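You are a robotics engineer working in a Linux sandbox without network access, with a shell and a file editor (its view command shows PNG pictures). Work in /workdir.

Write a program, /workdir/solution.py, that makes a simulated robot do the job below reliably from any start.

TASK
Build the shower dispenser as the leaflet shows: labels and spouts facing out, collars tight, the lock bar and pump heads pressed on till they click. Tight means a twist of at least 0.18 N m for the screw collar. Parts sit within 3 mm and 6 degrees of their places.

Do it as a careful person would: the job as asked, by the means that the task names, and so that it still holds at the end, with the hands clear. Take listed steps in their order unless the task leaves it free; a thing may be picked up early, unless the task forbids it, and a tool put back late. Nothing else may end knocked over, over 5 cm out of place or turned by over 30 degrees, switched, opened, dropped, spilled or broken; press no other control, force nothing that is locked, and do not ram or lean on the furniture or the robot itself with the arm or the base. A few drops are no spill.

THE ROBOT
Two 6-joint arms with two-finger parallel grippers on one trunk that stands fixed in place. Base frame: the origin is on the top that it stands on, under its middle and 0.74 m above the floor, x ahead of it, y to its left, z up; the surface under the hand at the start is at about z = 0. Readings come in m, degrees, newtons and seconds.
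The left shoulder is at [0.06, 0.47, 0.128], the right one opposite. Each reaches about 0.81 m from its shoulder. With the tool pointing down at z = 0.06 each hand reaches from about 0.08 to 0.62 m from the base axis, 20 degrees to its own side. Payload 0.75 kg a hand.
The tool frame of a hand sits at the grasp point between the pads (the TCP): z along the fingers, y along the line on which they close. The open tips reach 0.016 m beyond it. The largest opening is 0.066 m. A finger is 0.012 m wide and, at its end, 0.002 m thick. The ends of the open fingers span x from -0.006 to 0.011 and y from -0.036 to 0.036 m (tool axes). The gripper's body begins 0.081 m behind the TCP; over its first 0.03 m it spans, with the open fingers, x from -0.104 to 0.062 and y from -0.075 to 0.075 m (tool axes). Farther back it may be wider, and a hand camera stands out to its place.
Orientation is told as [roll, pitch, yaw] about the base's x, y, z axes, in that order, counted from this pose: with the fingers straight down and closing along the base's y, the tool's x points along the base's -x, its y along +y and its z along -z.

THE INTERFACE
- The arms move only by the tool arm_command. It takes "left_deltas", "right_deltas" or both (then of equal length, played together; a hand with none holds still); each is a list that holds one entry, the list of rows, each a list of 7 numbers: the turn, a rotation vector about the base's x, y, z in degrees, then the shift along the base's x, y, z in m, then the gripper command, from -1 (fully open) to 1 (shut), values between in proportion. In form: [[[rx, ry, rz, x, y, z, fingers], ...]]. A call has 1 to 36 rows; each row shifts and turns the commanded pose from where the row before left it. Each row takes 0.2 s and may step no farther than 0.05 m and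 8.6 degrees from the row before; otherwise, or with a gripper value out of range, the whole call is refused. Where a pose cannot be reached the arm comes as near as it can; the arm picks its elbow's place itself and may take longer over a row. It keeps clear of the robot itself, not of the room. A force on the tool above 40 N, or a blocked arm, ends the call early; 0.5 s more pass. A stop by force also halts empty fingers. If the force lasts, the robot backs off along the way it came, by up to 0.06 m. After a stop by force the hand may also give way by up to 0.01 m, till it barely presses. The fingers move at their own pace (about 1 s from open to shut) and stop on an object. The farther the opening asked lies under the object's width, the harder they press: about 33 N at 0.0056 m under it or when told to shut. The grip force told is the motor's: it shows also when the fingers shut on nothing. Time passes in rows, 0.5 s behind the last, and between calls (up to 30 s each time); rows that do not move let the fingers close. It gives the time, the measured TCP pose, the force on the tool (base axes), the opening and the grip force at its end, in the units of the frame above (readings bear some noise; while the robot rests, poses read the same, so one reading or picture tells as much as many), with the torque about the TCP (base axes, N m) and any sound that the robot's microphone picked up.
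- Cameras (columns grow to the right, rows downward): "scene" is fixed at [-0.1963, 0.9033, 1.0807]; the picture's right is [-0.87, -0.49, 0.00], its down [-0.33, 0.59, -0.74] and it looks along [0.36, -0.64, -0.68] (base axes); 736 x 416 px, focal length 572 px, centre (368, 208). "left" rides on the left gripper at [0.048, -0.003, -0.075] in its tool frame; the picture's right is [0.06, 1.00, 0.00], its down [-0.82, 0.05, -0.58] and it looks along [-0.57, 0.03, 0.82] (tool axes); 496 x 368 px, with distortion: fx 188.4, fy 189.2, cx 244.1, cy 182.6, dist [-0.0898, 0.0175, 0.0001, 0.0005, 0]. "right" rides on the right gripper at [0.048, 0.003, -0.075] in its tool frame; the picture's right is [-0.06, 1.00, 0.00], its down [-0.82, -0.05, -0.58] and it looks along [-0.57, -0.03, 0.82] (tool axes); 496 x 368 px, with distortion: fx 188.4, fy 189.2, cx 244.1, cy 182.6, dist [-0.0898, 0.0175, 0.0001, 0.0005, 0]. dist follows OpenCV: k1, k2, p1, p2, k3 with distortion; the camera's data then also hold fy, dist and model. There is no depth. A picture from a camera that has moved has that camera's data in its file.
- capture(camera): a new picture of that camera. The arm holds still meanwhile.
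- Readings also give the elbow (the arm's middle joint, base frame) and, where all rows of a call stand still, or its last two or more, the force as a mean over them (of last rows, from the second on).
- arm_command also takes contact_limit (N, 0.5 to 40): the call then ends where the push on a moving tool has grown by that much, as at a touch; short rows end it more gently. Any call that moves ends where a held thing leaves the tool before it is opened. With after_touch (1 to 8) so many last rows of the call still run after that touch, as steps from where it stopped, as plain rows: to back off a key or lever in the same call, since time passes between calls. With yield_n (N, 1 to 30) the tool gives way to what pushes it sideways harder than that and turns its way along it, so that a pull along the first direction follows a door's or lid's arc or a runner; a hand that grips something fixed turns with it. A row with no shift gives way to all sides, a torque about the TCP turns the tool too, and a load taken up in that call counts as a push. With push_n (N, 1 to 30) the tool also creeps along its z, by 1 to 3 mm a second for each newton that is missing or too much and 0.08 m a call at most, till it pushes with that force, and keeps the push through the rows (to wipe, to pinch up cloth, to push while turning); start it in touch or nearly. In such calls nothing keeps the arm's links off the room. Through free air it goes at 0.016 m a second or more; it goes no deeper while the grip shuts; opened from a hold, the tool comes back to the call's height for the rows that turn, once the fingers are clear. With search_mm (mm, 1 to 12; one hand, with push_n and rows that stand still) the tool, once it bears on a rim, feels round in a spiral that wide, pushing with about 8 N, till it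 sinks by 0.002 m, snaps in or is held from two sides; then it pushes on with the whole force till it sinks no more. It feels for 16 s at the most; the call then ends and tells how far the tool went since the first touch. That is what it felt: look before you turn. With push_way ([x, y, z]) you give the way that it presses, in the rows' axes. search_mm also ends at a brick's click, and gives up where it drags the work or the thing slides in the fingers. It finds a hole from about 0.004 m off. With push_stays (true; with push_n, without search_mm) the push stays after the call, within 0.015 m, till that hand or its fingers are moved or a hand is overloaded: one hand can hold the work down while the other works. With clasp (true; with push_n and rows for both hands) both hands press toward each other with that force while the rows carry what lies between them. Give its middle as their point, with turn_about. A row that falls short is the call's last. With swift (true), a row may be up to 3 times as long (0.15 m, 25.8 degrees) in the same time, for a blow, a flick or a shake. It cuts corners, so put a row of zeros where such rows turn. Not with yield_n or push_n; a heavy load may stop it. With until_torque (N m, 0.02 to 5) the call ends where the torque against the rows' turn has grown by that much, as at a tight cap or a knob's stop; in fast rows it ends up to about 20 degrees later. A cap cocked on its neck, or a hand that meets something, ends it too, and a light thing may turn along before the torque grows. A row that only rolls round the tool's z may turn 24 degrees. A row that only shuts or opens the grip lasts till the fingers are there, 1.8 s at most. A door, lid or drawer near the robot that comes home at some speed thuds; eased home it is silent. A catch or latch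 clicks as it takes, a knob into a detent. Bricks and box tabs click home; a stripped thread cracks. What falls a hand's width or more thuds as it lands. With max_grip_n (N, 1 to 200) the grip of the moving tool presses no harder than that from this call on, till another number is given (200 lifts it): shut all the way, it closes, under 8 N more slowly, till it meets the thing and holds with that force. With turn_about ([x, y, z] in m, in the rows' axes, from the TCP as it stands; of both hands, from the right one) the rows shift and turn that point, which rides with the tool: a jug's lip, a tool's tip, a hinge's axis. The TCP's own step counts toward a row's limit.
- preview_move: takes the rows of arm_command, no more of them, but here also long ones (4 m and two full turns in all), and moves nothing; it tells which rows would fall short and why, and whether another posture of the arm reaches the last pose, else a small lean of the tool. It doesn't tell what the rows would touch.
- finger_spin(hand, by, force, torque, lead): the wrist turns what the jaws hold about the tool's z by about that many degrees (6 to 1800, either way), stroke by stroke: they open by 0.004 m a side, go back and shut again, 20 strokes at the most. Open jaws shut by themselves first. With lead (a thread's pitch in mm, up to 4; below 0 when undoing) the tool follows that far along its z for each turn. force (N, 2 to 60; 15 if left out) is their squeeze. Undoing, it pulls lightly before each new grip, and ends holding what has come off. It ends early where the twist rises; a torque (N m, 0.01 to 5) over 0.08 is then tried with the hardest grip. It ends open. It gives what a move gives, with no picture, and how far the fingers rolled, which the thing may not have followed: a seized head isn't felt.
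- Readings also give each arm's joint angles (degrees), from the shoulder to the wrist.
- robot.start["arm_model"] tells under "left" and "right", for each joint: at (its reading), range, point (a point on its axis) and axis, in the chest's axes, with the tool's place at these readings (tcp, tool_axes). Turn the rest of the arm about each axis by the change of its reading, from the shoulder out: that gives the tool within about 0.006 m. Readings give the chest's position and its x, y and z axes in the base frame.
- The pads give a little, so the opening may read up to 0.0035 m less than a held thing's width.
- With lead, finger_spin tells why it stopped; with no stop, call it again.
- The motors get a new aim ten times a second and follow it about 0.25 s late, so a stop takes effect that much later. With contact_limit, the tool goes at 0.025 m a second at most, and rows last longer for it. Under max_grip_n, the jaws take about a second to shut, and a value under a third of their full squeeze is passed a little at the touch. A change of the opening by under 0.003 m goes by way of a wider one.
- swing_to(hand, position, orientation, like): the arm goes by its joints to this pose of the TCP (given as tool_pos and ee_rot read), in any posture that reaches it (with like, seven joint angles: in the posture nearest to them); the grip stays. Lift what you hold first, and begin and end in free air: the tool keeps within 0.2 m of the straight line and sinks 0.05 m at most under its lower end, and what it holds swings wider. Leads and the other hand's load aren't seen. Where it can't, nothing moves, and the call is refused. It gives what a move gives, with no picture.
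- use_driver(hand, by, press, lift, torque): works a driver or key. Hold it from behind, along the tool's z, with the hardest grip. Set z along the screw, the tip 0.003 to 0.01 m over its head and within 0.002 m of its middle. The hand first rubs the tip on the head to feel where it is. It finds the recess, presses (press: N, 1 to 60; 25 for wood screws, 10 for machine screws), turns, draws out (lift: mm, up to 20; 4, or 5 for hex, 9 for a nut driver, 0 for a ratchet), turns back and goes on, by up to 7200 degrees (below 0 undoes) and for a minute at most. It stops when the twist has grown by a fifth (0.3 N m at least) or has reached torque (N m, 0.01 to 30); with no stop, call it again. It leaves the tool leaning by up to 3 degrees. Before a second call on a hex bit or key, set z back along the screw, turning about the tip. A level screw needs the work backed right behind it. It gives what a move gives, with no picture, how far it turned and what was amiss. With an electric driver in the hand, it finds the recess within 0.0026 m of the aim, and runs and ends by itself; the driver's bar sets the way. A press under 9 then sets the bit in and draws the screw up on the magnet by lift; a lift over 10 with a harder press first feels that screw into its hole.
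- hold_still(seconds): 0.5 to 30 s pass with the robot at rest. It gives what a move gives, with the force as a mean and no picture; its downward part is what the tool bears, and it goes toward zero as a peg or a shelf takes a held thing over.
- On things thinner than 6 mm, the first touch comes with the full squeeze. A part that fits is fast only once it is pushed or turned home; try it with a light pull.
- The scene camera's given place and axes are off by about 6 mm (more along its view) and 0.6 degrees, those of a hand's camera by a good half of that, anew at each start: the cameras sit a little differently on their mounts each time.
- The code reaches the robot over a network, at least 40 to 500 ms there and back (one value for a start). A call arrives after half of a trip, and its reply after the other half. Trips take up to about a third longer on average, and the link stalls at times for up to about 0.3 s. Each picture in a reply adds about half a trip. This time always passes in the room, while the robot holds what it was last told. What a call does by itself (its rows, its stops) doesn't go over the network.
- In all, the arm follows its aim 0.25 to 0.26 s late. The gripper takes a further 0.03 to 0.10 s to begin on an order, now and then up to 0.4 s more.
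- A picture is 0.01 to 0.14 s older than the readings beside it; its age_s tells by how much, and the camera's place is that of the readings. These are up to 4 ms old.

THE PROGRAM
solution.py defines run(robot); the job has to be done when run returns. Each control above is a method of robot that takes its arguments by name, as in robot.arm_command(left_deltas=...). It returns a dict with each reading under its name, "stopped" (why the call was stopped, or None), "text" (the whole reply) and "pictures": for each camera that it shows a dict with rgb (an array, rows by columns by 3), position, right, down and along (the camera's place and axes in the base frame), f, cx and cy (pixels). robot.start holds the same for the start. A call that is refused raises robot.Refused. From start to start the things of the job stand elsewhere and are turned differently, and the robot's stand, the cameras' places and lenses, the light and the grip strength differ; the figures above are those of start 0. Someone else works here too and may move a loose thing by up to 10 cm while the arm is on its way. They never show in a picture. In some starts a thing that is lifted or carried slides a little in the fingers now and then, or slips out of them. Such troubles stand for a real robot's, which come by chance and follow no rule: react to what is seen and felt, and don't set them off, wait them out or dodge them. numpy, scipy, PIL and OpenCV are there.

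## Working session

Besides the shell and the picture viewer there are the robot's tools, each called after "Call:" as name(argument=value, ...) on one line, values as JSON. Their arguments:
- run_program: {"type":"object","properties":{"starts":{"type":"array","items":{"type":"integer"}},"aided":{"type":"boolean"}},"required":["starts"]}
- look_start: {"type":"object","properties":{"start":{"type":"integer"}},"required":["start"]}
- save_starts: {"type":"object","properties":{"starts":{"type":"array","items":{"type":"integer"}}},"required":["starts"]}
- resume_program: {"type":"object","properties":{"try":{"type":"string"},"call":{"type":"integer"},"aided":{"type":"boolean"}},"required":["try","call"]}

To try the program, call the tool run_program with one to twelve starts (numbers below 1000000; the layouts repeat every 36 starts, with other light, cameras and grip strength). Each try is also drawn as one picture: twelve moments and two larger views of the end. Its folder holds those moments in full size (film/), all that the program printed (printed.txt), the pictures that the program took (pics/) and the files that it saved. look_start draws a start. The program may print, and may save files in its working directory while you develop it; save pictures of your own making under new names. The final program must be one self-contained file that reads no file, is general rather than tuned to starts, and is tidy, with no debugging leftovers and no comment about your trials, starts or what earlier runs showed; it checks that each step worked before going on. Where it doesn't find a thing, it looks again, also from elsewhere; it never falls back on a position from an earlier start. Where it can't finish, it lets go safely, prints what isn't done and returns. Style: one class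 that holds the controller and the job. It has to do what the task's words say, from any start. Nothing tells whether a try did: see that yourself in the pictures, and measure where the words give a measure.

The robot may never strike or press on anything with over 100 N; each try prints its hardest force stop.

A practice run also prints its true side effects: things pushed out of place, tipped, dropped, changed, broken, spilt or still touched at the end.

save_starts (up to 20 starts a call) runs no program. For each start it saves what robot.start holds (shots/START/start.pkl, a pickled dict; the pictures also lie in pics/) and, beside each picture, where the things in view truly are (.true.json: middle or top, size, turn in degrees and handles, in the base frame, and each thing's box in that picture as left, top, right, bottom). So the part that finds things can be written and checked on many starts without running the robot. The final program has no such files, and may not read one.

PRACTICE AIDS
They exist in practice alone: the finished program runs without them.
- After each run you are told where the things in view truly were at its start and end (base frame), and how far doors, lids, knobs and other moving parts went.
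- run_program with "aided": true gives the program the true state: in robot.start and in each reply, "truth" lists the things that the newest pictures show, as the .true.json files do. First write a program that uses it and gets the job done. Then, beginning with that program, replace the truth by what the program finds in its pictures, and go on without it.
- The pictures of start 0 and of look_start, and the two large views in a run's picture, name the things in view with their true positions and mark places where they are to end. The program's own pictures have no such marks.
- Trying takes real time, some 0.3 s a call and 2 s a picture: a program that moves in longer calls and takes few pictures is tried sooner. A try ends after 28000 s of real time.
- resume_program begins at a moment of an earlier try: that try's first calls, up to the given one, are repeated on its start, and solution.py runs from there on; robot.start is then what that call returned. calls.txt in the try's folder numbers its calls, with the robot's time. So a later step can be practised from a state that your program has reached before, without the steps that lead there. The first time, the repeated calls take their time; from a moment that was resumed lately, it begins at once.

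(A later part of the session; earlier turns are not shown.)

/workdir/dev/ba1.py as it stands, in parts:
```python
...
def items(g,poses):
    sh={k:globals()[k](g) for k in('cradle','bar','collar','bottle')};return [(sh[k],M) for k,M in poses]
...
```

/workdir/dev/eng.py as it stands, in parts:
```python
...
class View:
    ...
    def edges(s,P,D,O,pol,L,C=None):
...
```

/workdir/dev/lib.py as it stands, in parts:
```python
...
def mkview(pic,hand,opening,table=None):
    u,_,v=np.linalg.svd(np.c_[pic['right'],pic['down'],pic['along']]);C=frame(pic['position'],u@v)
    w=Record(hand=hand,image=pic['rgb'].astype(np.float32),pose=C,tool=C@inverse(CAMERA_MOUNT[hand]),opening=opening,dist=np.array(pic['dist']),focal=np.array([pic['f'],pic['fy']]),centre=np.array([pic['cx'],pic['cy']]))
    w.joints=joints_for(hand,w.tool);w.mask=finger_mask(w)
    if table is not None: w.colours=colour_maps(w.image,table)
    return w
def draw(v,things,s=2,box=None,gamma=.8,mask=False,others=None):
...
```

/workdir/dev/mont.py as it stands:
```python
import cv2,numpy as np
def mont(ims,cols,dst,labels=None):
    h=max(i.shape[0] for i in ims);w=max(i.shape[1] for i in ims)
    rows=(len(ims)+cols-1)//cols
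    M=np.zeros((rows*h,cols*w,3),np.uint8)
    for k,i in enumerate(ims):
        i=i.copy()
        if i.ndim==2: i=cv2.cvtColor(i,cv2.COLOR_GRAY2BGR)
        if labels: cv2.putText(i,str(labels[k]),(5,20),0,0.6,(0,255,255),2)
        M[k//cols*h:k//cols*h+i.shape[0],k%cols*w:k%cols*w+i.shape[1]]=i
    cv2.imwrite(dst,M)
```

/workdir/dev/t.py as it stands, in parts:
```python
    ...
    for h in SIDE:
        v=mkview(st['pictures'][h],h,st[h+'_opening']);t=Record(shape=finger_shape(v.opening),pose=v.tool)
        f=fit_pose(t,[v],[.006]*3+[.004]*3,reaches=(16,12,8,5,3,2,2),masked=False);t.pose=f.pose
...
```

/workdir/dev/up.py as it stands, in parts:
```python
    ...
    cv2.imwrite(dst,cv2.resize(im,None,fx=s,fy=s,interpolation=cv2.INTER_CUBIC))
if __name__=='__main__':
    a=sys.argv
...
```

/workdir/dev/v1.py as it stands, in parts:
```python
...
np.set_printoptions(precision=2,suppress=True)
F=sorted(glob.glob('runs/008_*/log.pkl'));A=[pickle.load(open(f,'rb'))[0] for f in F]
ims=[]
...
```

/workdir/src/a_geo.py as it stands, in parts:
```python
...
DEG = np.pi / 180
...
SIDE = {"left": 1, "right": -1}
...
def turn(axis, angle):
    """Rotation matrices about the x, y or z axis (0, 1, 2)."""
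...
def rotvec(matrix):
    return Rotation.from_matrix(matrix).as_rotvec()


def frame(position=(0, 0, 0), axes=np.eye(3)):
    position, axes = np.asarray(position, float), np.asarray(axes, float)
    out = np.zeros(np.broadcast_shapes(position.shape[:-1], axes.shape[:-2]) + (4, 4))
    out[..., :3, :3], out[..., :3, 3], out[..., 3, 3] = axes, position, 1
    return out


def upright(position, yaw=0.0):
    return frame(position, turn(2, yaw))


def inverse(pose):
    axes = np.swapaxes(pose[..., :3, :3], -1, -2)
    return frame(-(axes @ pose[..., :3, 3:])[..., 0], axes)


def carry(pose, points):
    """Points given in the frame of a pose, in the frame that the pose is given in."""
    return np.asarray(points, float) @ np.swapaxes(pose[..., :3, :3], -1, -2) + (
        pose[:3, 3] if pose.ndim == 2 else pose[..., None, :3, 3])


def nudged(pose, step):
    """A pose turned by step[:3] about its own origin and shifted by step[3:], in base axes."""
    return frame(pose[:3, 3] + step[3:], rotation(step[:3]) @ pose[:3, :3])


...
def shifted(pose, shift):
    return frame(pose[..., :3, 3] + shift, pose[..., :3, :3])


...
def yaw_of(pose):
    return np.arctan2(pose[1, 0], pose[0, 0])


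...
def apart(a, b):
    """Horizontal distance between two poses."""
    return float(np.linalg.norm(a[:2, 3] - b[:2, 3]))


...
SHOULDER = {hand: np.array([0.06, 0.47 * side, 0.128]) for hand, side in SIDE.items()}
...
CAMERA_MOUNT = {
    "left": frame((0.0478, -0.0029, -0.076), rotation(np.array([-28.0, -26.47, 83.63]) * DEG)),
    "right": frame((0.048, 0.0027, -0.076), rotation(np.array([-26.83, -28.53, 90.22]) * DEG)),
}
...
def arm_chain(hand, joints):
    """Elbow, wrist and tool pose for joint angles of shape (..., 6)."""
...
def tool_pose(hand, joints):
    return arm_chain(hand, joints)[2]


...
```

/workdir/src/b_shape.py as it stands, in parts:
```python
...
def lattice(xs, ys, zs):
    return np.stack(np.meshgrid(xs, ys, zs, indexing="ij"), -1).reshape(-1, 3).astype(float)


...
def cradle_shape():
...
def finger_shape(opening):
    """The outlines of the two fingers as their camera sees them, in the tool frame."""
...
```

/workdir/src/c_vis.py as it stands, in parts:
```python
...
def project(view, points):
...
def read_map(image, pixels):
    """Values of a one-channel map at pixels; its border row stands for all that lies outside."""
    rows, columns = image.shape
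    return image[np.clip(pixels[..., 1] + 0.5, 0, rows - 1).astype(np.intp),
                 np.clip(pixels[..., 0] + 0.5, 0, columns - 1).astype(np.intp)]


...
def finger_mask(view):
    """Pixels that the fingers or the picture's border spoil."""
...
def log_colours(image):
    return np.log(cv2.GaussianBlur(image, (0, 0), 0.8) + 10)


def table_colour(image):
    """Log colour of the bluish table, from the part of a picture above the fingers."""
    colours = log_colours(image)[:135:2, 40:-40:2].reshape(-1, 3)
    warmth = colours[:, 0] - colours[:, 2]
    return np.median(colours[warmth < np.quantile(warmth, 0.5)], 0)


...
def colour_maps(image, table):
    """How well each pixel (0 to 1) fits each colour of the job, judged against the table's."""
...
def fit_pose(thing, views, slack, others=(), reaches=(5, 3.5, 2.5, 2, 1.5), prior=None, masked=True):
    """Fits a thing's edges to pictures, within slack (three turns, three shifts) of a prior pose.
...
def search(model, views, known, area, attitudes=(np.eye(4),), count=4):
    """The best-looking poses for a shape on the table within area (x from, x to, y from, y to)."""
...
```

View /workdir/v/a.png

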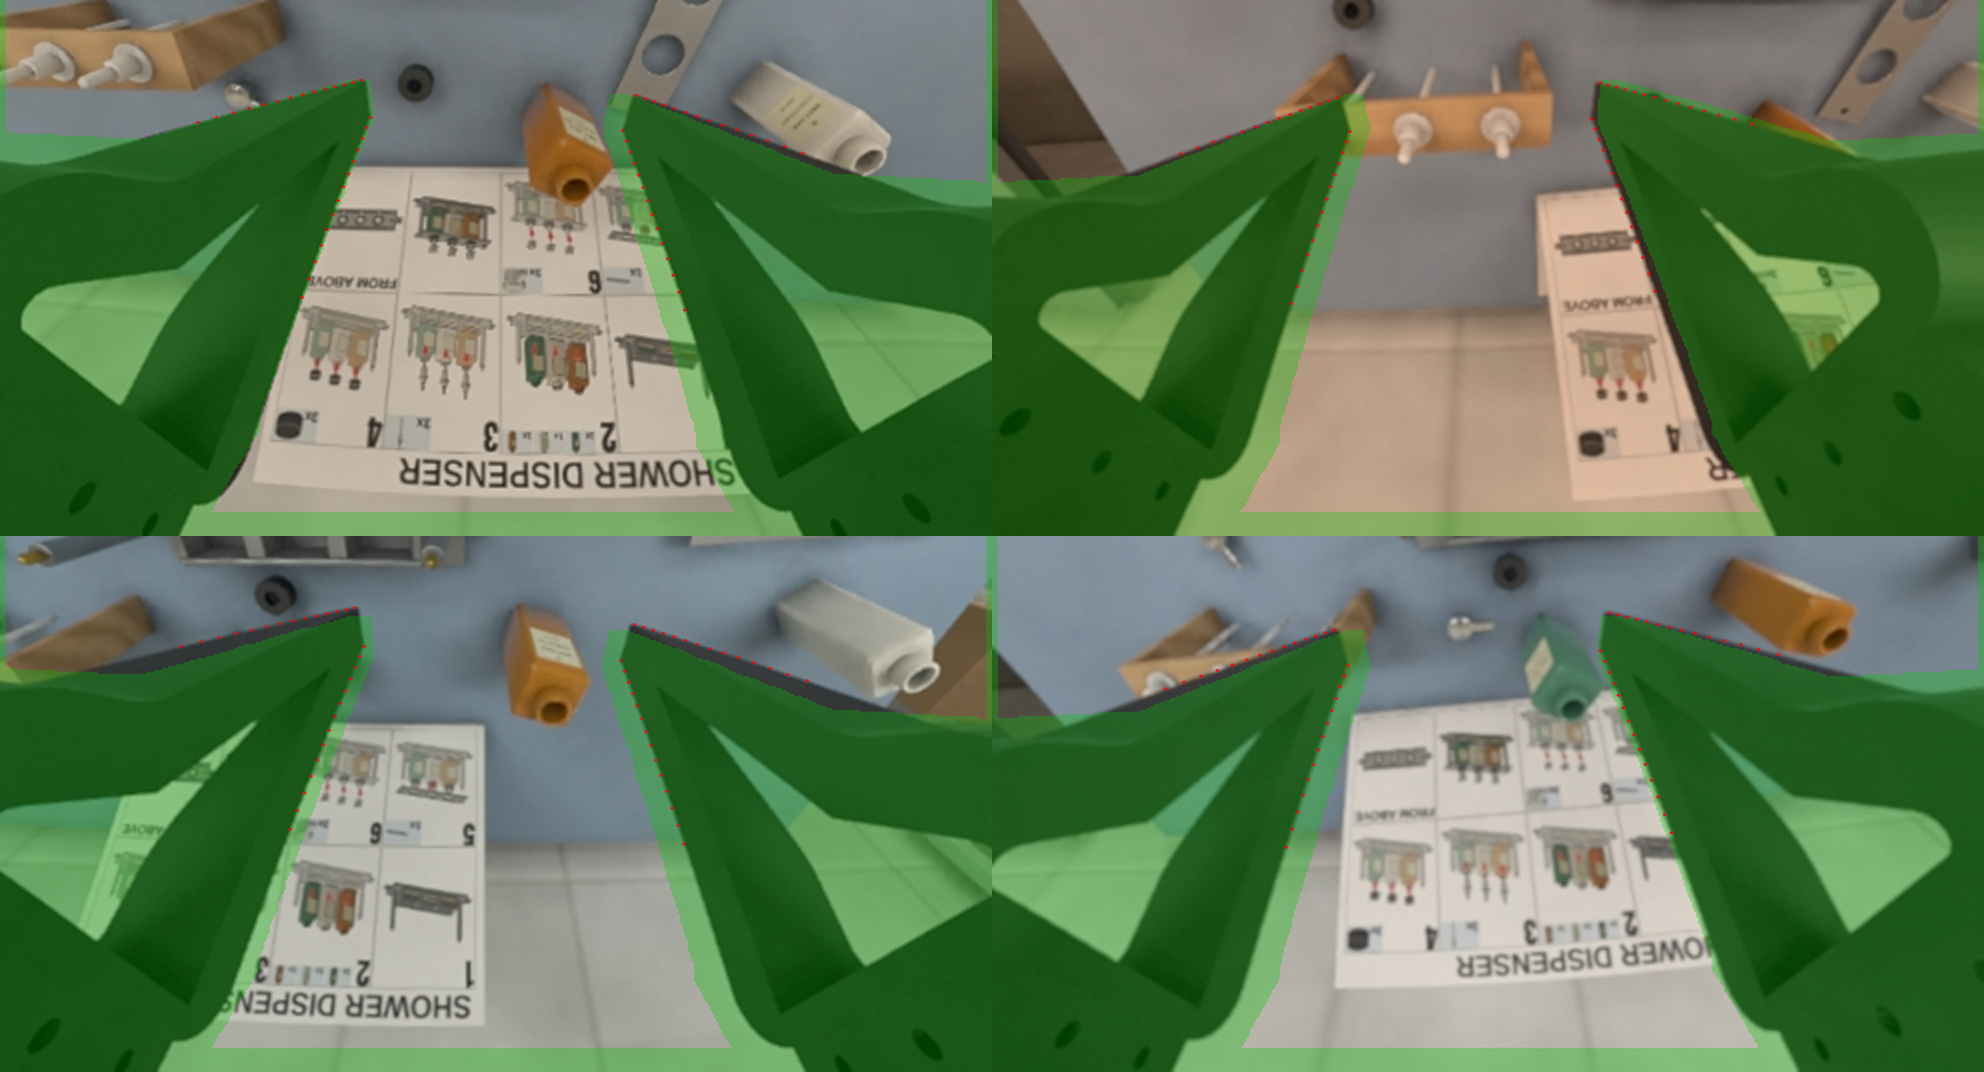

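```bash
cd /workdir; cat > src/d_cal.py <<'E'


# ------------------------------------------------------------- calibration
# The readings come from the motors, so each joint is off by a small angle, and each camera
# sits a little off its given place. Both are found from pictures of the fingers and the cradle.

OFFSET_SPREAD = np.array([1.2, 1.0, 1.2, 3.0, 2.0, 2.0]) * DEG
MOUNT_SPREAD = np.array([0.4 * DEG] * 3 + [0.003] * 3)
CRADLE = cradle_shape()


def settle_view(view, arm):
    """Gives a picture the camera pose, and the finger mask, that the arm's calibration implies."""
    view.tool = tool_pose(view.hand, view.joints + arm.offsets)
    view.pose = view.tool @ arm.mount
    view.mask = finger_mask(view)


def sighting(view, fit, wobble):
    """A fitted pose as seen from the camera, weighted for a camera pose that wobbles a little."""
    lever = np.eye(6)
    lever[3:, :3] = np.cross(np.eye(3), fit.pose[:3, 3] - view.pose[:3, 3]).T
    spread = fit.spread + lever @ np.diag(np.repeat(wobble, 3) ** 2) @ lever.T
    back = np.kron(np.eye(2), fit.pose[:3, :3])
    return Record(view=view, seen=inverse(view.pose) @ fit.pose, worth=fit.seen * fit.match ** 4,
                  weight=np.linalg.inv(np.linalg.cholesky(back.T @ spread @ back)))


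def sight_fingers(view):
    fingers = finger_shape(view.opening)
    starts = lattice([-0.004, 0, 0.004], [-0.003, 0.003], [-0.004, 0.004])
    fits = [fit_pose(Record(shape=fingers, pose=view.tool @ frame(start)), [view], [0.5 * DEG] * 3 + [0.01] * 3,
                     reaches=(10, 7, 4, 2, 2), masked=False) for start in starts]
    fit = max(fits, key=lambda one: one.match)
    return sighting(view, fit, (0.05 * DEG, 0.0002)) if fit.match > 0.8 else None


def sight_cradle(view, guesses, slack, reaches):
    fits = [fit_pose(Record(shape=CRADLE, pose=pose), [view], slack, reaches=reaches) for pose in guesses]
    fits = [fit for fit in fits if fit.seen > 80 and fit.match > 0.55]
    if not fits:
        return None
    fit = max(fits, key=lambda one: one.match)
    fit.pose = fit.pose @ upright((0, 0, 0), np.pi * (fit.pose[0, 0] < 0))
    return sighting(view, fit, (0.1 * DEG, 0.0004))


def calibrate(arms, cradle, sightings):
    """Joint offsets, camera mounts and cradle pose that best explain the sightings.

    Gives each sighting's misfit, in standard deviations.
    """
    def unpack(values):
        parts = {hand: (values[12 * k:12 * k + 6], CAMERA_MOUNT[hand] @ nudged(np.eye(4), values[12 * k + 6:12 * k + 12]))
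                 for k, hand in enumerate(SIDE)}
        return parts, upright((*values[24:26], 0), values[26])

    def misfits(values):
        parts, pose = unpack(values)
        errors = []
        for hand, (offsets, mount) in parts.items():
            errors.append(mount @ np.array([one.seen for one in arms[hand].finger_sightings]).reshape(-1, 4, 4))
        for hand, (offsets, mount) in parts.items():
            own = [one for one in sightings if one.view.hand == hand]
            if own:
                tools = tool_pose(hand, np.array([one.view.joints for one in own]) + offsets)
                errors.append(inverse(pose) @ tools @ mount @ np.array([one.seen for one in own]))
        errors = np.concatenate(errors)
        return (weights @ np.c_[rotvec(errors[:, :3, :3]), errors[:, :3, 3]][..., None])[..., 0]

    ordered = [one for hand in SIDE for one in arms[hand].finger_sightings]
    ordered += [one for hand in SIDE for one in sightings if one.view.hand == hand]
    weights = np.array([one.weight for one in ordered])
    spread = np.r_[OFFSET_SPREAD, MOUNT_SPREAD, OFFSET_SPREAD, MOUNT_SPREAD, 1, 1, 1]
    values = np.r_[np.zeros(24), cradle.pose[:2, 3], yaw_of(cradle.pose)]
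    for scale in (1e3, 30, 10, 5, 4, 4):
        misfit = misfits(values)
        trust = np.repeat(1 / (1 + (misfit ** 2).sum(1) / scale ** 2), 6)
        slope = np.array([(misfits(values + 1e-6 * one) - misfit).ravel() / 1e-6 for one in np.eye(27)])
        values -= np.linalg.solve(slope * trust @ slope.T + np.diag(spread ** -2.0),
                                  slope * trust @ misfit.ravel() + values / spread ** 2)
    parts, cradle.pose = unpack(values)
    for hand, (offsets, mount) in parts.items():
        arms[hand].offsets, arms[hand].mount = offsets, mount
    for one, misfit in zip(ordered, misfits(values)):
        one.misfit = np.linalg.norm(misfit)


def calibrate_on_cradle(arms, views):
    """Finds the cradle in the pictures and calibrates both arms on it. Gives it and its sightings."""
    sightings = []
    for view in views:
        guesses = [one.pose for one in search(CRADLE, [view], [], CRADLE_AREA, count=3) if one.score > 0.3]
        sightings.append(sight_cradle(view, guesses, [4 * DEG] * 3 + [0.015] * 3, (9, 7, 5, 4, 3, 2, 2, 1.5)))
    sightings = sorted(filter(None, sightings), key=lambda one: -one.worth)
    if not sightings:
        return None, []
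    cradle = Record(kind="cradle", shape=CRADLE, pose=sightings[0].view.pose @ sightings[0].seen)
    sightings = [one for one in sightings if apart(one.view.pose @ one.seen, cradle.pose) < 0.05]
    for _ in range(2):
        calibrate(arms, cradle, sightings)
        for view in views:
            settle_view(view, arms[view.hand])
        sightings = list(filter(None, (sight_cradle(view, [cradle.pose], [1.5 * DEG] * 3 + [0.005] * 3, (4, 3, 2, 1.5, 1.5))
                                       for view in views)))
    calibrate(arms, cradle, sightings)
    for view in views:
        settle_view(view, arms[view.hand])
    return cradle, [one for one in sightings if one.misfit < 6]


CRADLE_AREA = (0.12, 0.42, -0.3, 0.3)
E
cat > dev/cal.py <<'E'
from lib import *
def load(f):
    L,mv,st=pickle.load(open(f,'rb'))
    arms={h:Record(offsets=np.zeros(6),mount=CAMERA_MOUNT[h],finger_sightings=[]) for h in SIDE}
    V=[mkview(l['pic'],l['cam'],l['r'][l['cam']+'_opening']) for l in L]
    for h in SIDE:
        own=[v for v in V if v.hand==h];tb=np.median([table_colour(v.image) for v in own],0);arms[h].table=tb
        for v in own: v.colours=colour_maps(v.image,tb)
        arms[h].finger_sightings=list(filter(None,[sight_fingers(v) for v in own[:3]]))
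        arms[h].mount=inverse(max(arms[h].finger_sightings,key=lambda o:o.worth).seen)
        for v in own: settle_view(v,arms[h])
    truth={}
    for l in L:
        for t in l['truth'] or []:
            if not any(t['name']==k[0] and np.linalg.norm(np.subtract(t['centre'],k[1]))<.004 for k in truth): truth[(t['name'],tuple(t['centre']))]=t
    return arms,V,list(truth.values())
if __name__=='__main__':
  out={}
  for f in sorted(glob.glob('runs/008_*/log.pkl')):
    t0=time.time();arms,V,truth=load(f);t1=time.time()
    cr,S=calibrate_on_cradle(arms,V)
    print(f[9:-8],cr.pose[:2,3]*1e3,round(yaw_of(cr.pose)/DEG,2),'t',round(t1-t0,1),round(time.time()-t1,1))
    for h in SIDE:
        d=inverse(CAMERA_MOUNT[h])@arms[h].mount
        print('  ',arms[h].offsets/DEG,rotvec(d[:3,:3])/DEG,d[:3,3]*1e3,np.array([o.misfit for o in S if o.view.hand==h]).round(1),np.array([o.misfit for o in arms[h].finger_sightings]).round(1))
    out[f]=({h:(a.offsets,a.mount,a.table) for h,a in arms.items()},cr.pose,truth)
  pickle.dump(out,open('v/cal.pkl','wb'))
E
python3 dev/cal.py
```

```text
start1 [301.78 -98.73] 0.1 t 2.7 15.4
   [-0.26  0.12  0.62  1.21 -0.96  0.75] [-0.16  0.44 -0.  ] [-1.85  1.94  5.77] [2.2 2.  0.9 1.4 1.1 1.8 1.6 1.3] [0.6 0.5 0.6]
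   [-0.22 -0.08  0.49  0.86 -1.46  1.78] [-0.43 -0.02  0.21] [2.61 0.62 4.4 ] [2.  2.6 1.4 1.3 0.9 1.6 0.8 1.5 1.6 1.3] [0.7 0.6 0.7]
start11 [304.79  -0.97] 0.26 t 2.7 14.4
   [ 0.72 -0.27  0.13 -1.86 -0.92 -2.98] [ 0.19  0.13 -0.48] [ 2.21 -0.53 -4.67] [1.6 1.8 1.1 1.3 1.4 2.1 2.4 2.  1.3 0.7 1.7] [0.7 0.6 0.6]
   [ 0.98  0.42 -0.01 -2.48 -1.82  1.65] [-0.36 -0.07 -0.12] [ 0.07 -0.79 -6.85] [1.2 1.8 1.1 0.6 1.1 1.2 1.4 1.6 0.9 1.1] [0.5 0.4 0.4]Traceback (most recent call last):
  File "/workdir/dev/cal.py", line 20, in <module>
    t0=time.time();arms,V,truth=load(f);t1=time.time()
                                ~~~~^^^
  File "/workdir/dev/cal.py", line 10, in load
    arms[h].mount=inverse(max(arms[h].finger_sightings,key=lambda o:o.worth).seen)
                          ~~~^^^^^^^^^^^^^^^^^^^^^^^^^^^^^^^^^^^^^^^^^^^^^^^
ValueError: max() iterable argument is empty
```

```bash
cd /workdir; cat > dev/t.py <<'E'
from lib import *
ims=[]
for f in sorted(glob.glob('runs/008_*/log.pkl')):
    L,mv,st=pickle.load(open(f,'rb'))
    for i in (0,13):
        l=L[i];v=mkview(l['pic'],l['cam'],l['r'][l['cam']+'_opening']);sh=finger_shape(v.opening)
        fits=[fit_pose(Record(shape=sh,pose=v.tool@frame(s)),[v],[.5*DEG]*3+[.01]*3,reaches=(10,7,4,2,2),masked=False) for s in lattice([-.004,0,.004],[-.003,.003],[-.004,.004])]
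        b=max(fits,key=lambda o:o.match);print(f[9:-8],l['cam'],v.opening,(inverse(v.tool)@b.pose)[:3,3]*1e3,np.sort([o.match for o in fits])[[0,3,6,9,11]])
        if b.match<.9: ims.append(draw(v,[Record(shape=sh,pose=b.pose)],2,(0,100,496,368)))
mont(ims[:2],2,'v/a.png')
E
python3 dev/t.py
```

```text
start1 left 0.0661 [ 5.21  0.9  -3.41] [0.08 0.35 0.71 0.75 1.  ]
start1 right 0.0659 [ 3.87 -2.34 -2.97] [0.34 0.47 0.67 1.   1.  ]
start11 left 0.0662 [-3.44 -2.24  3.5 ] [0.21 0.63 0.77 0.98 0.98]
start11 right 0.0661 [-4.06 -0.19  5.62] [0.39 0.7  0.95 1.   1.  ]
start13 left 0.0659 [ 3.83  4.01 11.61] [0.1  0.28 0.36 0.41 0.53]
start13 right 0.066 [-0.37 -1.97  0.5 ] [0.37 0.53 0.65 1.   1.  ]
start17 left 0.066 [-0.15  0.19  0.98] [0.35 0.71 0.83 1.   1.  ]
start17 right 0.0661 [-1.14  1.64  5.62] [0.3  0.9  0.92 1.   1.  ]
start22 left 0.0662 [-1.54 -0.71  4.27] [0.32 0.62 0.85 1.   1.  ]
start22 right 0.066 [ 3.52  0.22 -2.63] [0.27 0.36 1.   1.   1.  ]
start24 left 0.066 [ 0.66  1.93 -0.56] [0.29 0.54 0.73 1.   1.  ]
start24 right 0.0661 [-3.68  0.03  4.52] [0.34 0.67 0.89 1.   1.  ]
start3 left 0.066 [-3.02 -2.82  5.12] [0.36 0.46 0.75 1.   1.  ]
start3 right 0.0661 [-3.1  -2.54  5.08] [0.4  0.57 0.92 1.   1.  ]
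start31 left 0.0657 [-5.17 -3.02  6.61] [0.27 0.43 0.5  0.98 0.98]
start31 right 0.0657 [ 6.63 -2.87 -6.72] [0.05 0.3  0.49 0.72 0.98]
start33 left 0.0659 [ 1.49 -3.73  3.04] [0.27 0.52 0.57 0.86 0.87]
start33 right 0.0662 [ 1.22 -1.82 -2.76] [0.3  0.56 0.65 0.95 0.95]
start4 left 0.066 [3.6  0.37 0.35] [0.26 0.32 0.93 0.93 0.93]
start4 right 0.0662 [2.66 2.17 6.44] [0.19 0.34 0.56 1.   1.  ]
start6 left 0.0663 [-0.8  -0.16  6.79] [0.33 0.64 0.77 0.95 0.95]
start6 right 0.066 [-2.36 -4.4  -2.1 ] [0.2  0.39 0.6  1.   1.  ]
start8 left 0.066 [ 3.76 -3.74 -8.66] [0.23 0.43 0.55 0.77 0.89]
start8 right 0.0658 [ 1.67 -1.56  2.87] [0.27 0.57 0.73 1.   1.  ]
```

View /workdir/v/a.png

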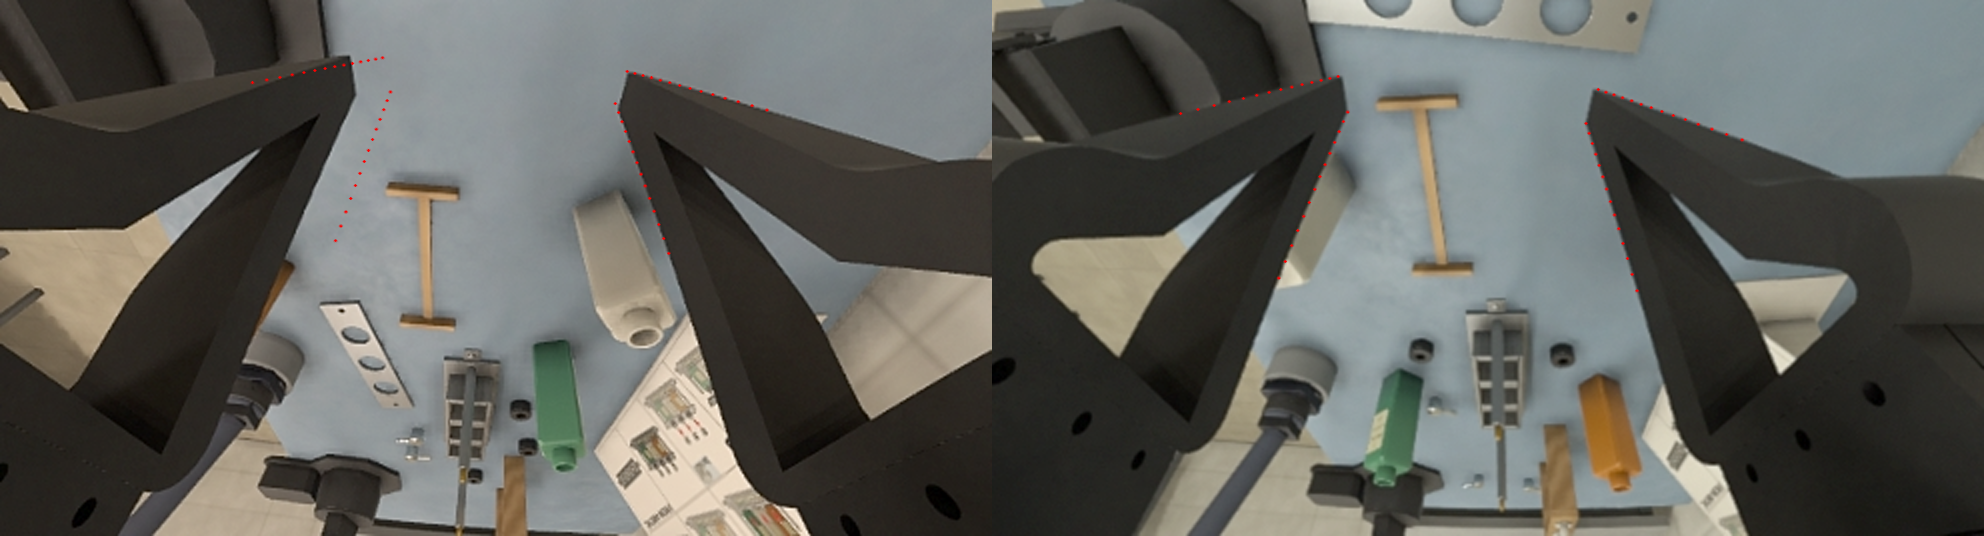

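```bash
cd /workdir; python3 - <<'E'
import re
s=open('src/d_cal.py').read()
a=s.index('def sight_fingers');b=s.index('def sight_cradle')
s=s[:a]+'''def sight_fingers(views):
    """Where the open fingers are, seen from their camera; the median picture drops the background."""
    view = Record(**{**vars(views[0]), "image": np.median([one.image for one in views], 0)})
    fingers = finger_shape(np.mean([one.opening for one in views]))
    across = np.linspace(-0.009, 0.009, 19)
    poses = shifted(view.tool, lattice(across, across, 2 * across) @ view.pose[:3, :3].T)
    light = log_colours(view.image).mean(2)
    inside, outside = (read_map(light, project(view, carry(poses, fingers.edges[:, :3] + k * fingers.edges[:, 6:9])))
                       for k in (-0.001, 0.001))
    best = poses[np.minimum(outside - inside, 0.5).mean(1).argmax()]
    fit = fit_pose(Record(shape=fingers, pose=best), [view], [0.5 * DEG] * 3 + [0.01] * 3, masked=False)
    return sighting(view, fit, (0.05 * DEG, 0.0002)) if fit.match > 0.7 else None


'''+s[b:]
s=s.replace('''            errors.append(mount @ np.array([one.seen for one in arms[hand].finger_sightings]).reshape(-1, 4, 4))
''','''            errors.append(mount @ arms[hand].fingers.seen[None])
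''').replace("[one for hand in SIDE for one in arms[hand].finger_sightings]","[arms[hand].fingers for hand in SIDE]").replace("[0.003] * 3)\nCRADLE","[0.005] * 3)\nCRADLE")
open('src/d_cal.py','w').write(s)
s=open('dev/cal.py').read()
s=s.replace("arms[h].finger_sightings=list(filter(None,[sight_fingers(v) for v in own[:3]]))","arms[h].fingers=sight_fingers(own[:7])").replace("max(arms[h].finger_sightings,key=lambda o:o.worth).seen","arms[h].fingers.seen").replace("for o in arms[h].finger_sightings]","for o in [arms[h].fingers]]")
s=s.replace("cr.pose,truth)","cr.pose,truth,[(o.view.hand,o.view.joints,o.seen,o.weight) for o in S],{h:(a.fingers.seen,a.fingers.weight) for h,a in arms.items()})")
open('dev/cal.py','w').write(s)
E
export OMP_NUM_THREADS=1 OPENBLAS_NUM_THREADS=1; python3 dev/cal.py | cut -c1-150
```

```text
start1 [301.9  -98.82] 0.1 t 1.3 10.9
   [-0.25  0.15  0.55  1.19 -0.93  0.77] [-0.14  0.45  0.01] [-1.91  1.88  5.86] [2.2 1.9 0.8 1.3 1.1 1.8 1.5 1.3] [0.8]
   [-0.22 -0.06  0.45  0.84 -1.43  1.78] [-0.46 -0.02  0.2 ] [2.63 0.39 4.35] [1.8 2.6 1.4 1.2 0.9 1.5 0.7 1.5 1.4 1. ] [1.5]
start11 [304.83  -0.93] 0.27 t 1.2 11.8
   [ 0.73 -0.27  0.09 -1.86 -0.89 -2.98] [ 0.19  0.12 -0.47] [ 2.17 -0.73 -4.5 ] [1.6 1.8 1.1 1.2 1.4 2.  2.3 2.1 1.2 0.7 1.5] [1.2]
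   [ 0.98  0.42 -0.02 -2.49 -1.82  1.65] [-0.38 -0.07 -0.12] [ 0.02 -0.93 -6.86] [1.2 1.8 1.  0.6 1.1 1.2 1.3 1.6 0.9 0.9] [0.9]
start13 [302.15 -99.25] 0.19 t 1.3 10.1
   [-0.92  0.9  -0.5   3.8   0.36 -1.28] [-0.1  -0.1  -0.12] [0.33 5.52 7.87] [1.5 1.9 1.6 1.6 1.4 3.  1.9 1.4] [1.]
   [ 0.66  0.51 -0.07 -1.65 -0.83  0.58] [0.13 0.13 0.15] [ 1.83 -0.08 -0.6 ] [2.5 2.  1.2 1.2 2.2 1.6 2.6 2.3 1.4 0.5] [0.8]
start17 [292.96 100.85] 0.08 t 1.2 10.3
   [-0.6   0.07  0.78  1.75  1.29  1.35] [ 0.15 -0.09 -0.22] [-0.1   0.54 -0.78] [2.4 1.6 1.3 1.1 1.4 1.5 2.2 1.3 0.8] [0.7]
   [ 0.31 -0.39  0.93 -0.55  0.62  0.92] [-0.4   0.58  0.15] [-2.59  1.53 -5.  ] [1.2 1.3 1.5 0.9 1.1 1.9 1.2 0.9] [1.5]
start22 [305.4  103.89] 0.54 t 1.2 9.4
   [-0.36  0.37  0.31  2.65 -1.08  0.92] [-0.31  0.38  0.07] [ 0.08  0.6  -3.95] [2.2 2.2 1.7 0.6 2.1 1.4 2.1 1.7 1.2] [1.]
   [ 0.5   1.05 -0.72 -0.52 -2.39  1.06] [-0.12  0.05 -0.04] [0.05 1.13 4.06] [2.5 2.1 1.8 1.2 1.5 3.1 1.2 0.9] [0.7]
start24 [301.59  97.91] 0.01 t 0.8 11.8
   [ 1.21 -0.03  0.2  -3.96 -0.57 -0.49] [ 0.03  0.11 -0.09] [-2.21 -0.04  0.56] [2.5 3.3 1.2 1.  1.5 1.5 1.6 2.4 1.4 1.2] [1.3]
   [ 0.01 -1.37  1.63  1.16 -1.9  -1.12] [-0.05  0.32  0.17] [-0.77 -0.88 -5.65] [3.  3.3 3.5 3.3 1.6 3.2 2.1 1.4 2.9] [1.6]
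start3 [250.48  51.6 ] 0.01 t 1.2 11.2
   [-0.1  -0.29  0.75  0.19 -0.94  2.27] [-0.25 -0.01 -0.21] [ 2.89 -0.07 -5.98] [2.4 2.1 1.3 1.8 1.  1.6 1.6 1.3 1.4 1.3] [1.5]
   [-1.44 -0.88  1.29  4.53 -1.42 -1.99] [-0.23 -0.04 -0.12] [ 2.48 -0.45 -6.1 ] [2.  2.4 2.  2.1 0.8 1.6 1.7 2.6 1. ] [1.6]
start31 [249.12   0.48] 0.04 t 1.2 14.3
   [ 0.41 -0.15  0.46 -1.45  0.01 -3.94] [-0.21  0.17  0.08] [ 2.89 -0.99 -8.5 ] [2.9 2.  1.  1.8 1.5 1.8 2.  0.9 2. ] [2.]
   [-0.47 -0.01  0.33  1.8   0.01  0.38] [-0.02  0.32  0.01] [2.81 0.99 8.97] [3.4 2.2 1.4 1.8 1.8 2.3 1.6 1.6 2.2] [2.]
start33 [300.01   0.87] 0.17 t 0.9 9.8
   [-1.01  0.14  0.37  3.1  -0.33  5.13] [0.03 0.01 0.32] [ 3.7   3.09 -1.51] [0.9 0.9 1.2 0.9 1.5 1.4 2.  2.5 1.9 1.2] [0.8]
   [ 1.04  0.45  0.15 -2.84 -0.54  0.81] [-0.15  0.3  -0.08] [ 1.42 -1.04  3.  ] [1.3 1.4 0.9 0.7 1.1 2.1 1.2 2.2 0.8] [0.7]
start4 [ 250.71 -148.26] -0.06 t 1.1 10.5
   [-0.01 -0.33  1.2   0.27 -1.21  3.06] [ 0.19  0.08 -0.03] [-0.7   3.24  1.64] [2.9 2.1 1.8 1.6 2.5 1.4 1.5] [1.1]
   [-1.06 -0.59  0.83  3.15 -1.09 -1.16] [-0.36  0.01  0.1 ] [-2.02  5.16 -3.79] [2.4 1.5 0.7 1.5 1.3 1.7 1.9 1.6 1.8] [1.1]
start6 [299.54  97.77] -0.74 t 0.9 8.4
   [-0.81 -0.37  0.52  0.5  -1.79  3.51] [-0.43  0.09  0.12] [ 0.02  2.17 -5.49] [2.3 1.8 1.5 1.3 1.8 1.4 1.9 1.6 1.1 2.1] [1.3]
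   [-1.31 -0.8   1.04  2.09  1.29 -0.79] [-0.01  0.46  0.48] [ 3.57 -3.61  0.19] [1.8 1.6 1.5 2.  1.6 2.  2.  0.7] [1.4]
start8 [249.62 -49.92] 0.44 t 0.9 12.5
   [ 2.39 -0.76  1.01 -5.87  0.4  -0.41] [-0.18  0.38  0.22] [ 6.26  0.76 -0.24] [2.6 2.7 2.  2.7 1.6 3.2 2.1 1.8 1.7] [1.8]
   [ 0.61  0.13  0.49 -0.54 -1.17  3.59] [-0.51 -0.42 -0.35] [ 2.49  1.77 -1.71] [2.4 1.9 1.1 2.3 1.4 1.6 1.2 1.4 0.4 1.7] [2.2]
```

```bash
cd /workdir; cat > dev/t.py <<'E'
from lib import *
from scipy.optimize import least_squares
D=pickle.load(open('v/cal.pkl','rb'))
def run(extra,fixed,show=False):
  chi=[];ex=[];err=[]
  for f,(arms,cr,truth,S,F) in D.items():
    tp=np.r_[np.round(cr[:2,3]/.05)*.05,0]
    def res(x):
        o=[];c=tp if fixed else x[:3];P=upright((*c[:2],0),c[2]);k=3
        for h in SIDE:
            off,m,e=x[k:k+6],x[k+6:k+12],x[k+12:k+12+len(extra)];k+=12+len(extra);M=CAMERA_MOUNT[h]@nudged(np.eye(4),m)
            own=[s for s in S if s[0]==h];q0=np.array([s[1] for s in own]);q=q0+off;seen=np.array([s[2] for s in own]);B=np.eye(4)
            el,wr,T=arm_chain(h,q0);rad=lambda p:np.linalg.norm((p-SHOULDER[h])[:,:2],axis=1)
            for n,v in zip(extra,e):
                if n=='sag1': q[:,1]+=v*(rad(wr)-.35)/.35
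                if n[:2]=='sc': j=int(n[2]);q[:,j]+=v*(q0[:,j]-q0[:,j].mean())
                if n=='sag5': q[:,4]+=v*np.cos(q0[:,1]+q0[:,2]-np.pi/2+q0[:,4])
                if n=='f': seen=seen.copy();seen[:,2,3]*=1+v
                if n in'xyz': B=B@frame(np.eye(3)['xyz'.index(n)]*v*.3)
            E=np.concatenate([inverse(P)@B@tool_pose(h,q)@M@seen,M@F[h][0][None]]);W=np.array([s[3] for s in own]+[F[h][1]])
            o+=[(W@np.c_[rotvec(E[:,:3,:3]),E[:,:3,3]][...,None]).ravel(),off/OFFSET_SPREAD,m/MOUNT_SPREAD,e/(.6*DEG)]
        return np.concatenate(o)
    r=least_squares(res,np.r_[tp,np.zeros(24+2*len(extra))],x_scale=.01);chi.append(2*r.cost);err.append((r.x[:3]-tp)*[1e3,1e3,57.3])
    ex+=[r.x[15:15+len(extra)],r.x[27+len(extra):]]
  print(extra,fixed,np.round(chi).astype(int),np.sum(chi).round(),'rms',np.sqrt(np.mean(np.square(err),0)),np.mean(ex,0)/DEG,np.std(ex,0)/DEG)
run([],0);run([],1)
for e in (['sag1'],['sc0'],['sc2'],['sc3'],['sc4'],['sc5'],['sag5'],['f'],['x','y'],['z']): run(e,1)
E
export OMP_NUM_THREADS=1 OPENBLAS_NUM_THREADS=1; python3 dev/t.py
```

```text
[] 0 [ 52  57  73  47  67 120  77  92  55  66  71 104] 880.0 rms [3.09 1.68 0.31] [] []
[] 1 [ 66 172  92 166 150 148  92  96  60  85 149 162] 1438.0 rms [1727.9  1436.35   91.1 ] [] []
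['sag1'] 1 [ 56 169  92 145 141 132  89  92  54  80 148 156] 1354.0 rms [1563.23 1544.72   85.72] [0.1] [0.26]
['sc0'] 1 [ 66 160  83 164 139 143  86  92  56  83 139 145] 1355.0 rms [1380.35 1431.94   65.55] [0.02] [0.17]
['sc2'] 1 [ 57 169  90 163 149 123  74  74  56  72 144 132] 1302.0 rms [1614.9  1904.43   55.84] [-0.11] [0.16]
['sc3'] 1 [ 66 171  90 158 146 145  91  95  58  84 144 162] 1411.0 rms [1791.74  838.78   75.1 ] [0.07] [0.32]
['sc4'] 1 [ 64 170  90 164 148 138  86  93  59  79 148 156] 1397.0 rms [1762.7  1302.08   71.39] [0.24] [0.2]
['sc5'] 1 [ 64 171  91 165 150 144  92  94  60  84 143 159] 1416.0 rms [1622.45 1357.46   68.82] [-0.01] [0.04]
['sag5'] 1 [ 66 171  89 165 147 147  92  95  59  84 147 161] 1423.0 rms [1788.28  786.18   53.45] [-0.07] [0.23]
['f'] 1 [ 61 171  91 165 147 142  88  90  60  83 146 155] 1398.0 rms [1767.56 1565.58   66.39] [-0.08] [0.11]
['x', 'y'] 1 [49 63 55 56 67 94 48 66 44 50 67 64] 722.0 rms [1616.45 1172.2    77.57] [-0.15 -0.03] [0.68 0.4 ]
['z'] 1 [ 59 159  89 164 150 119  70  77  60  74 132 130] 1282.0 rms [1664.83 1154.53   93.03] [-0.55] [0.47]
```

```bash
cd /workdir; python3 - <<'E'
s=open('dev/t.py').read()
s=s.replace("if n in'xyz':","if n in('rx','ry'): B=B@frame(SHOULDER[h])@frame(axes=turn(int(n=='ry'),v))@frame(-SHOULDER[h])\n                if n in'xyz':")
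s=s[:s.index('run([],0)')]+'''
for e in (['z'],['rx','ry'],['z','rx','ry'],['z','sag1'],['z','sc2'],['z','f'],['z','sc4'],['z','sag5'],['z','rx','ry','sc2','sag1']): run(['x','y']+e,1)
'''
open('dev/t.py','w').write(s)
E
export OMP_NUM_THREADS=1 OPENBLAS_NUM_THREADS=1; python3 dev/t.py | sed 's/rms \[[^]]*\]//'
```

```text
['x', 'y', 'z'] 1 [47 57 50 55 63 79 45 62 41 49 60 59] 668.0  [-0.09 -0.02 -0.43] [0.67 0.37 0.2 ]
['x', 'y', 'rx', 'ry'] 1 [39 50 47 41 45 66 43 51 42 35 50 54] 561.0  [-0.13 -0.04  0.02 -0.08] [0.65 0.4  0.18 0.29]
['x', 'y', 'z', 'rx', 'ry'] 1 [36 44 42 40 41 55 40 47 39 33 44 49] 508.0  [-0.08 -0.04 -0.44  0.03 -0.1 ] [0.64 0.37 0.15 0.19 0.28]
['x', 'y', 'z', 'sag1'] 1 [45 54 49 54 57 77 44 61 40 47 59 59] 647.0  [-0.09 -0.03 -0.43  0.02] [0.65 0.39 0.19 0.18]
['x', 'y', 'z', 'sc2'] 1 [44 55 48 53 57 76 45 59 40 47 58 58] 639.0  [-0.08 -0.05 -0.41 -0.04] [0.67 0.4  0.19 0.13]
['x', 'y', 'z', 'f'] 1 [43 55 48 54 60 78 44 57 38 48 59 56] 641.0  [-0.08 -0.02 -0.5  -0.1 ] [0.67 0.36 0.19 0.06]
['x', 'y', 'z', 'sc4'] 1 [47 57 47 53 60 79 45 61 40 48 59 58] 656.0  [-0.09 -0.02 -0.37  0.14] [0.67 0.37 0.21 0.13]
['x', 'y', 'z', 'sag5'] 1 [47 57 49 55 62 79 45 62 41 49 59 59] 663.0  [-0.09 -0.02 -0.41 -0.1 ] [0.67 0.37 0.2  0.1 ]
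['x', 'y', 'z', 'rx', 'ry', 'sc2', 'sag1'] 1 [35 43 41 38 40 55 38 45 38 32 43 46] 493.0  [-0.09 -0.04 -0.41  0.03 -0.09 -0.08 -0.07] [0.62 0.35 0.15 0.22 0.28 0.09 0.15]
```

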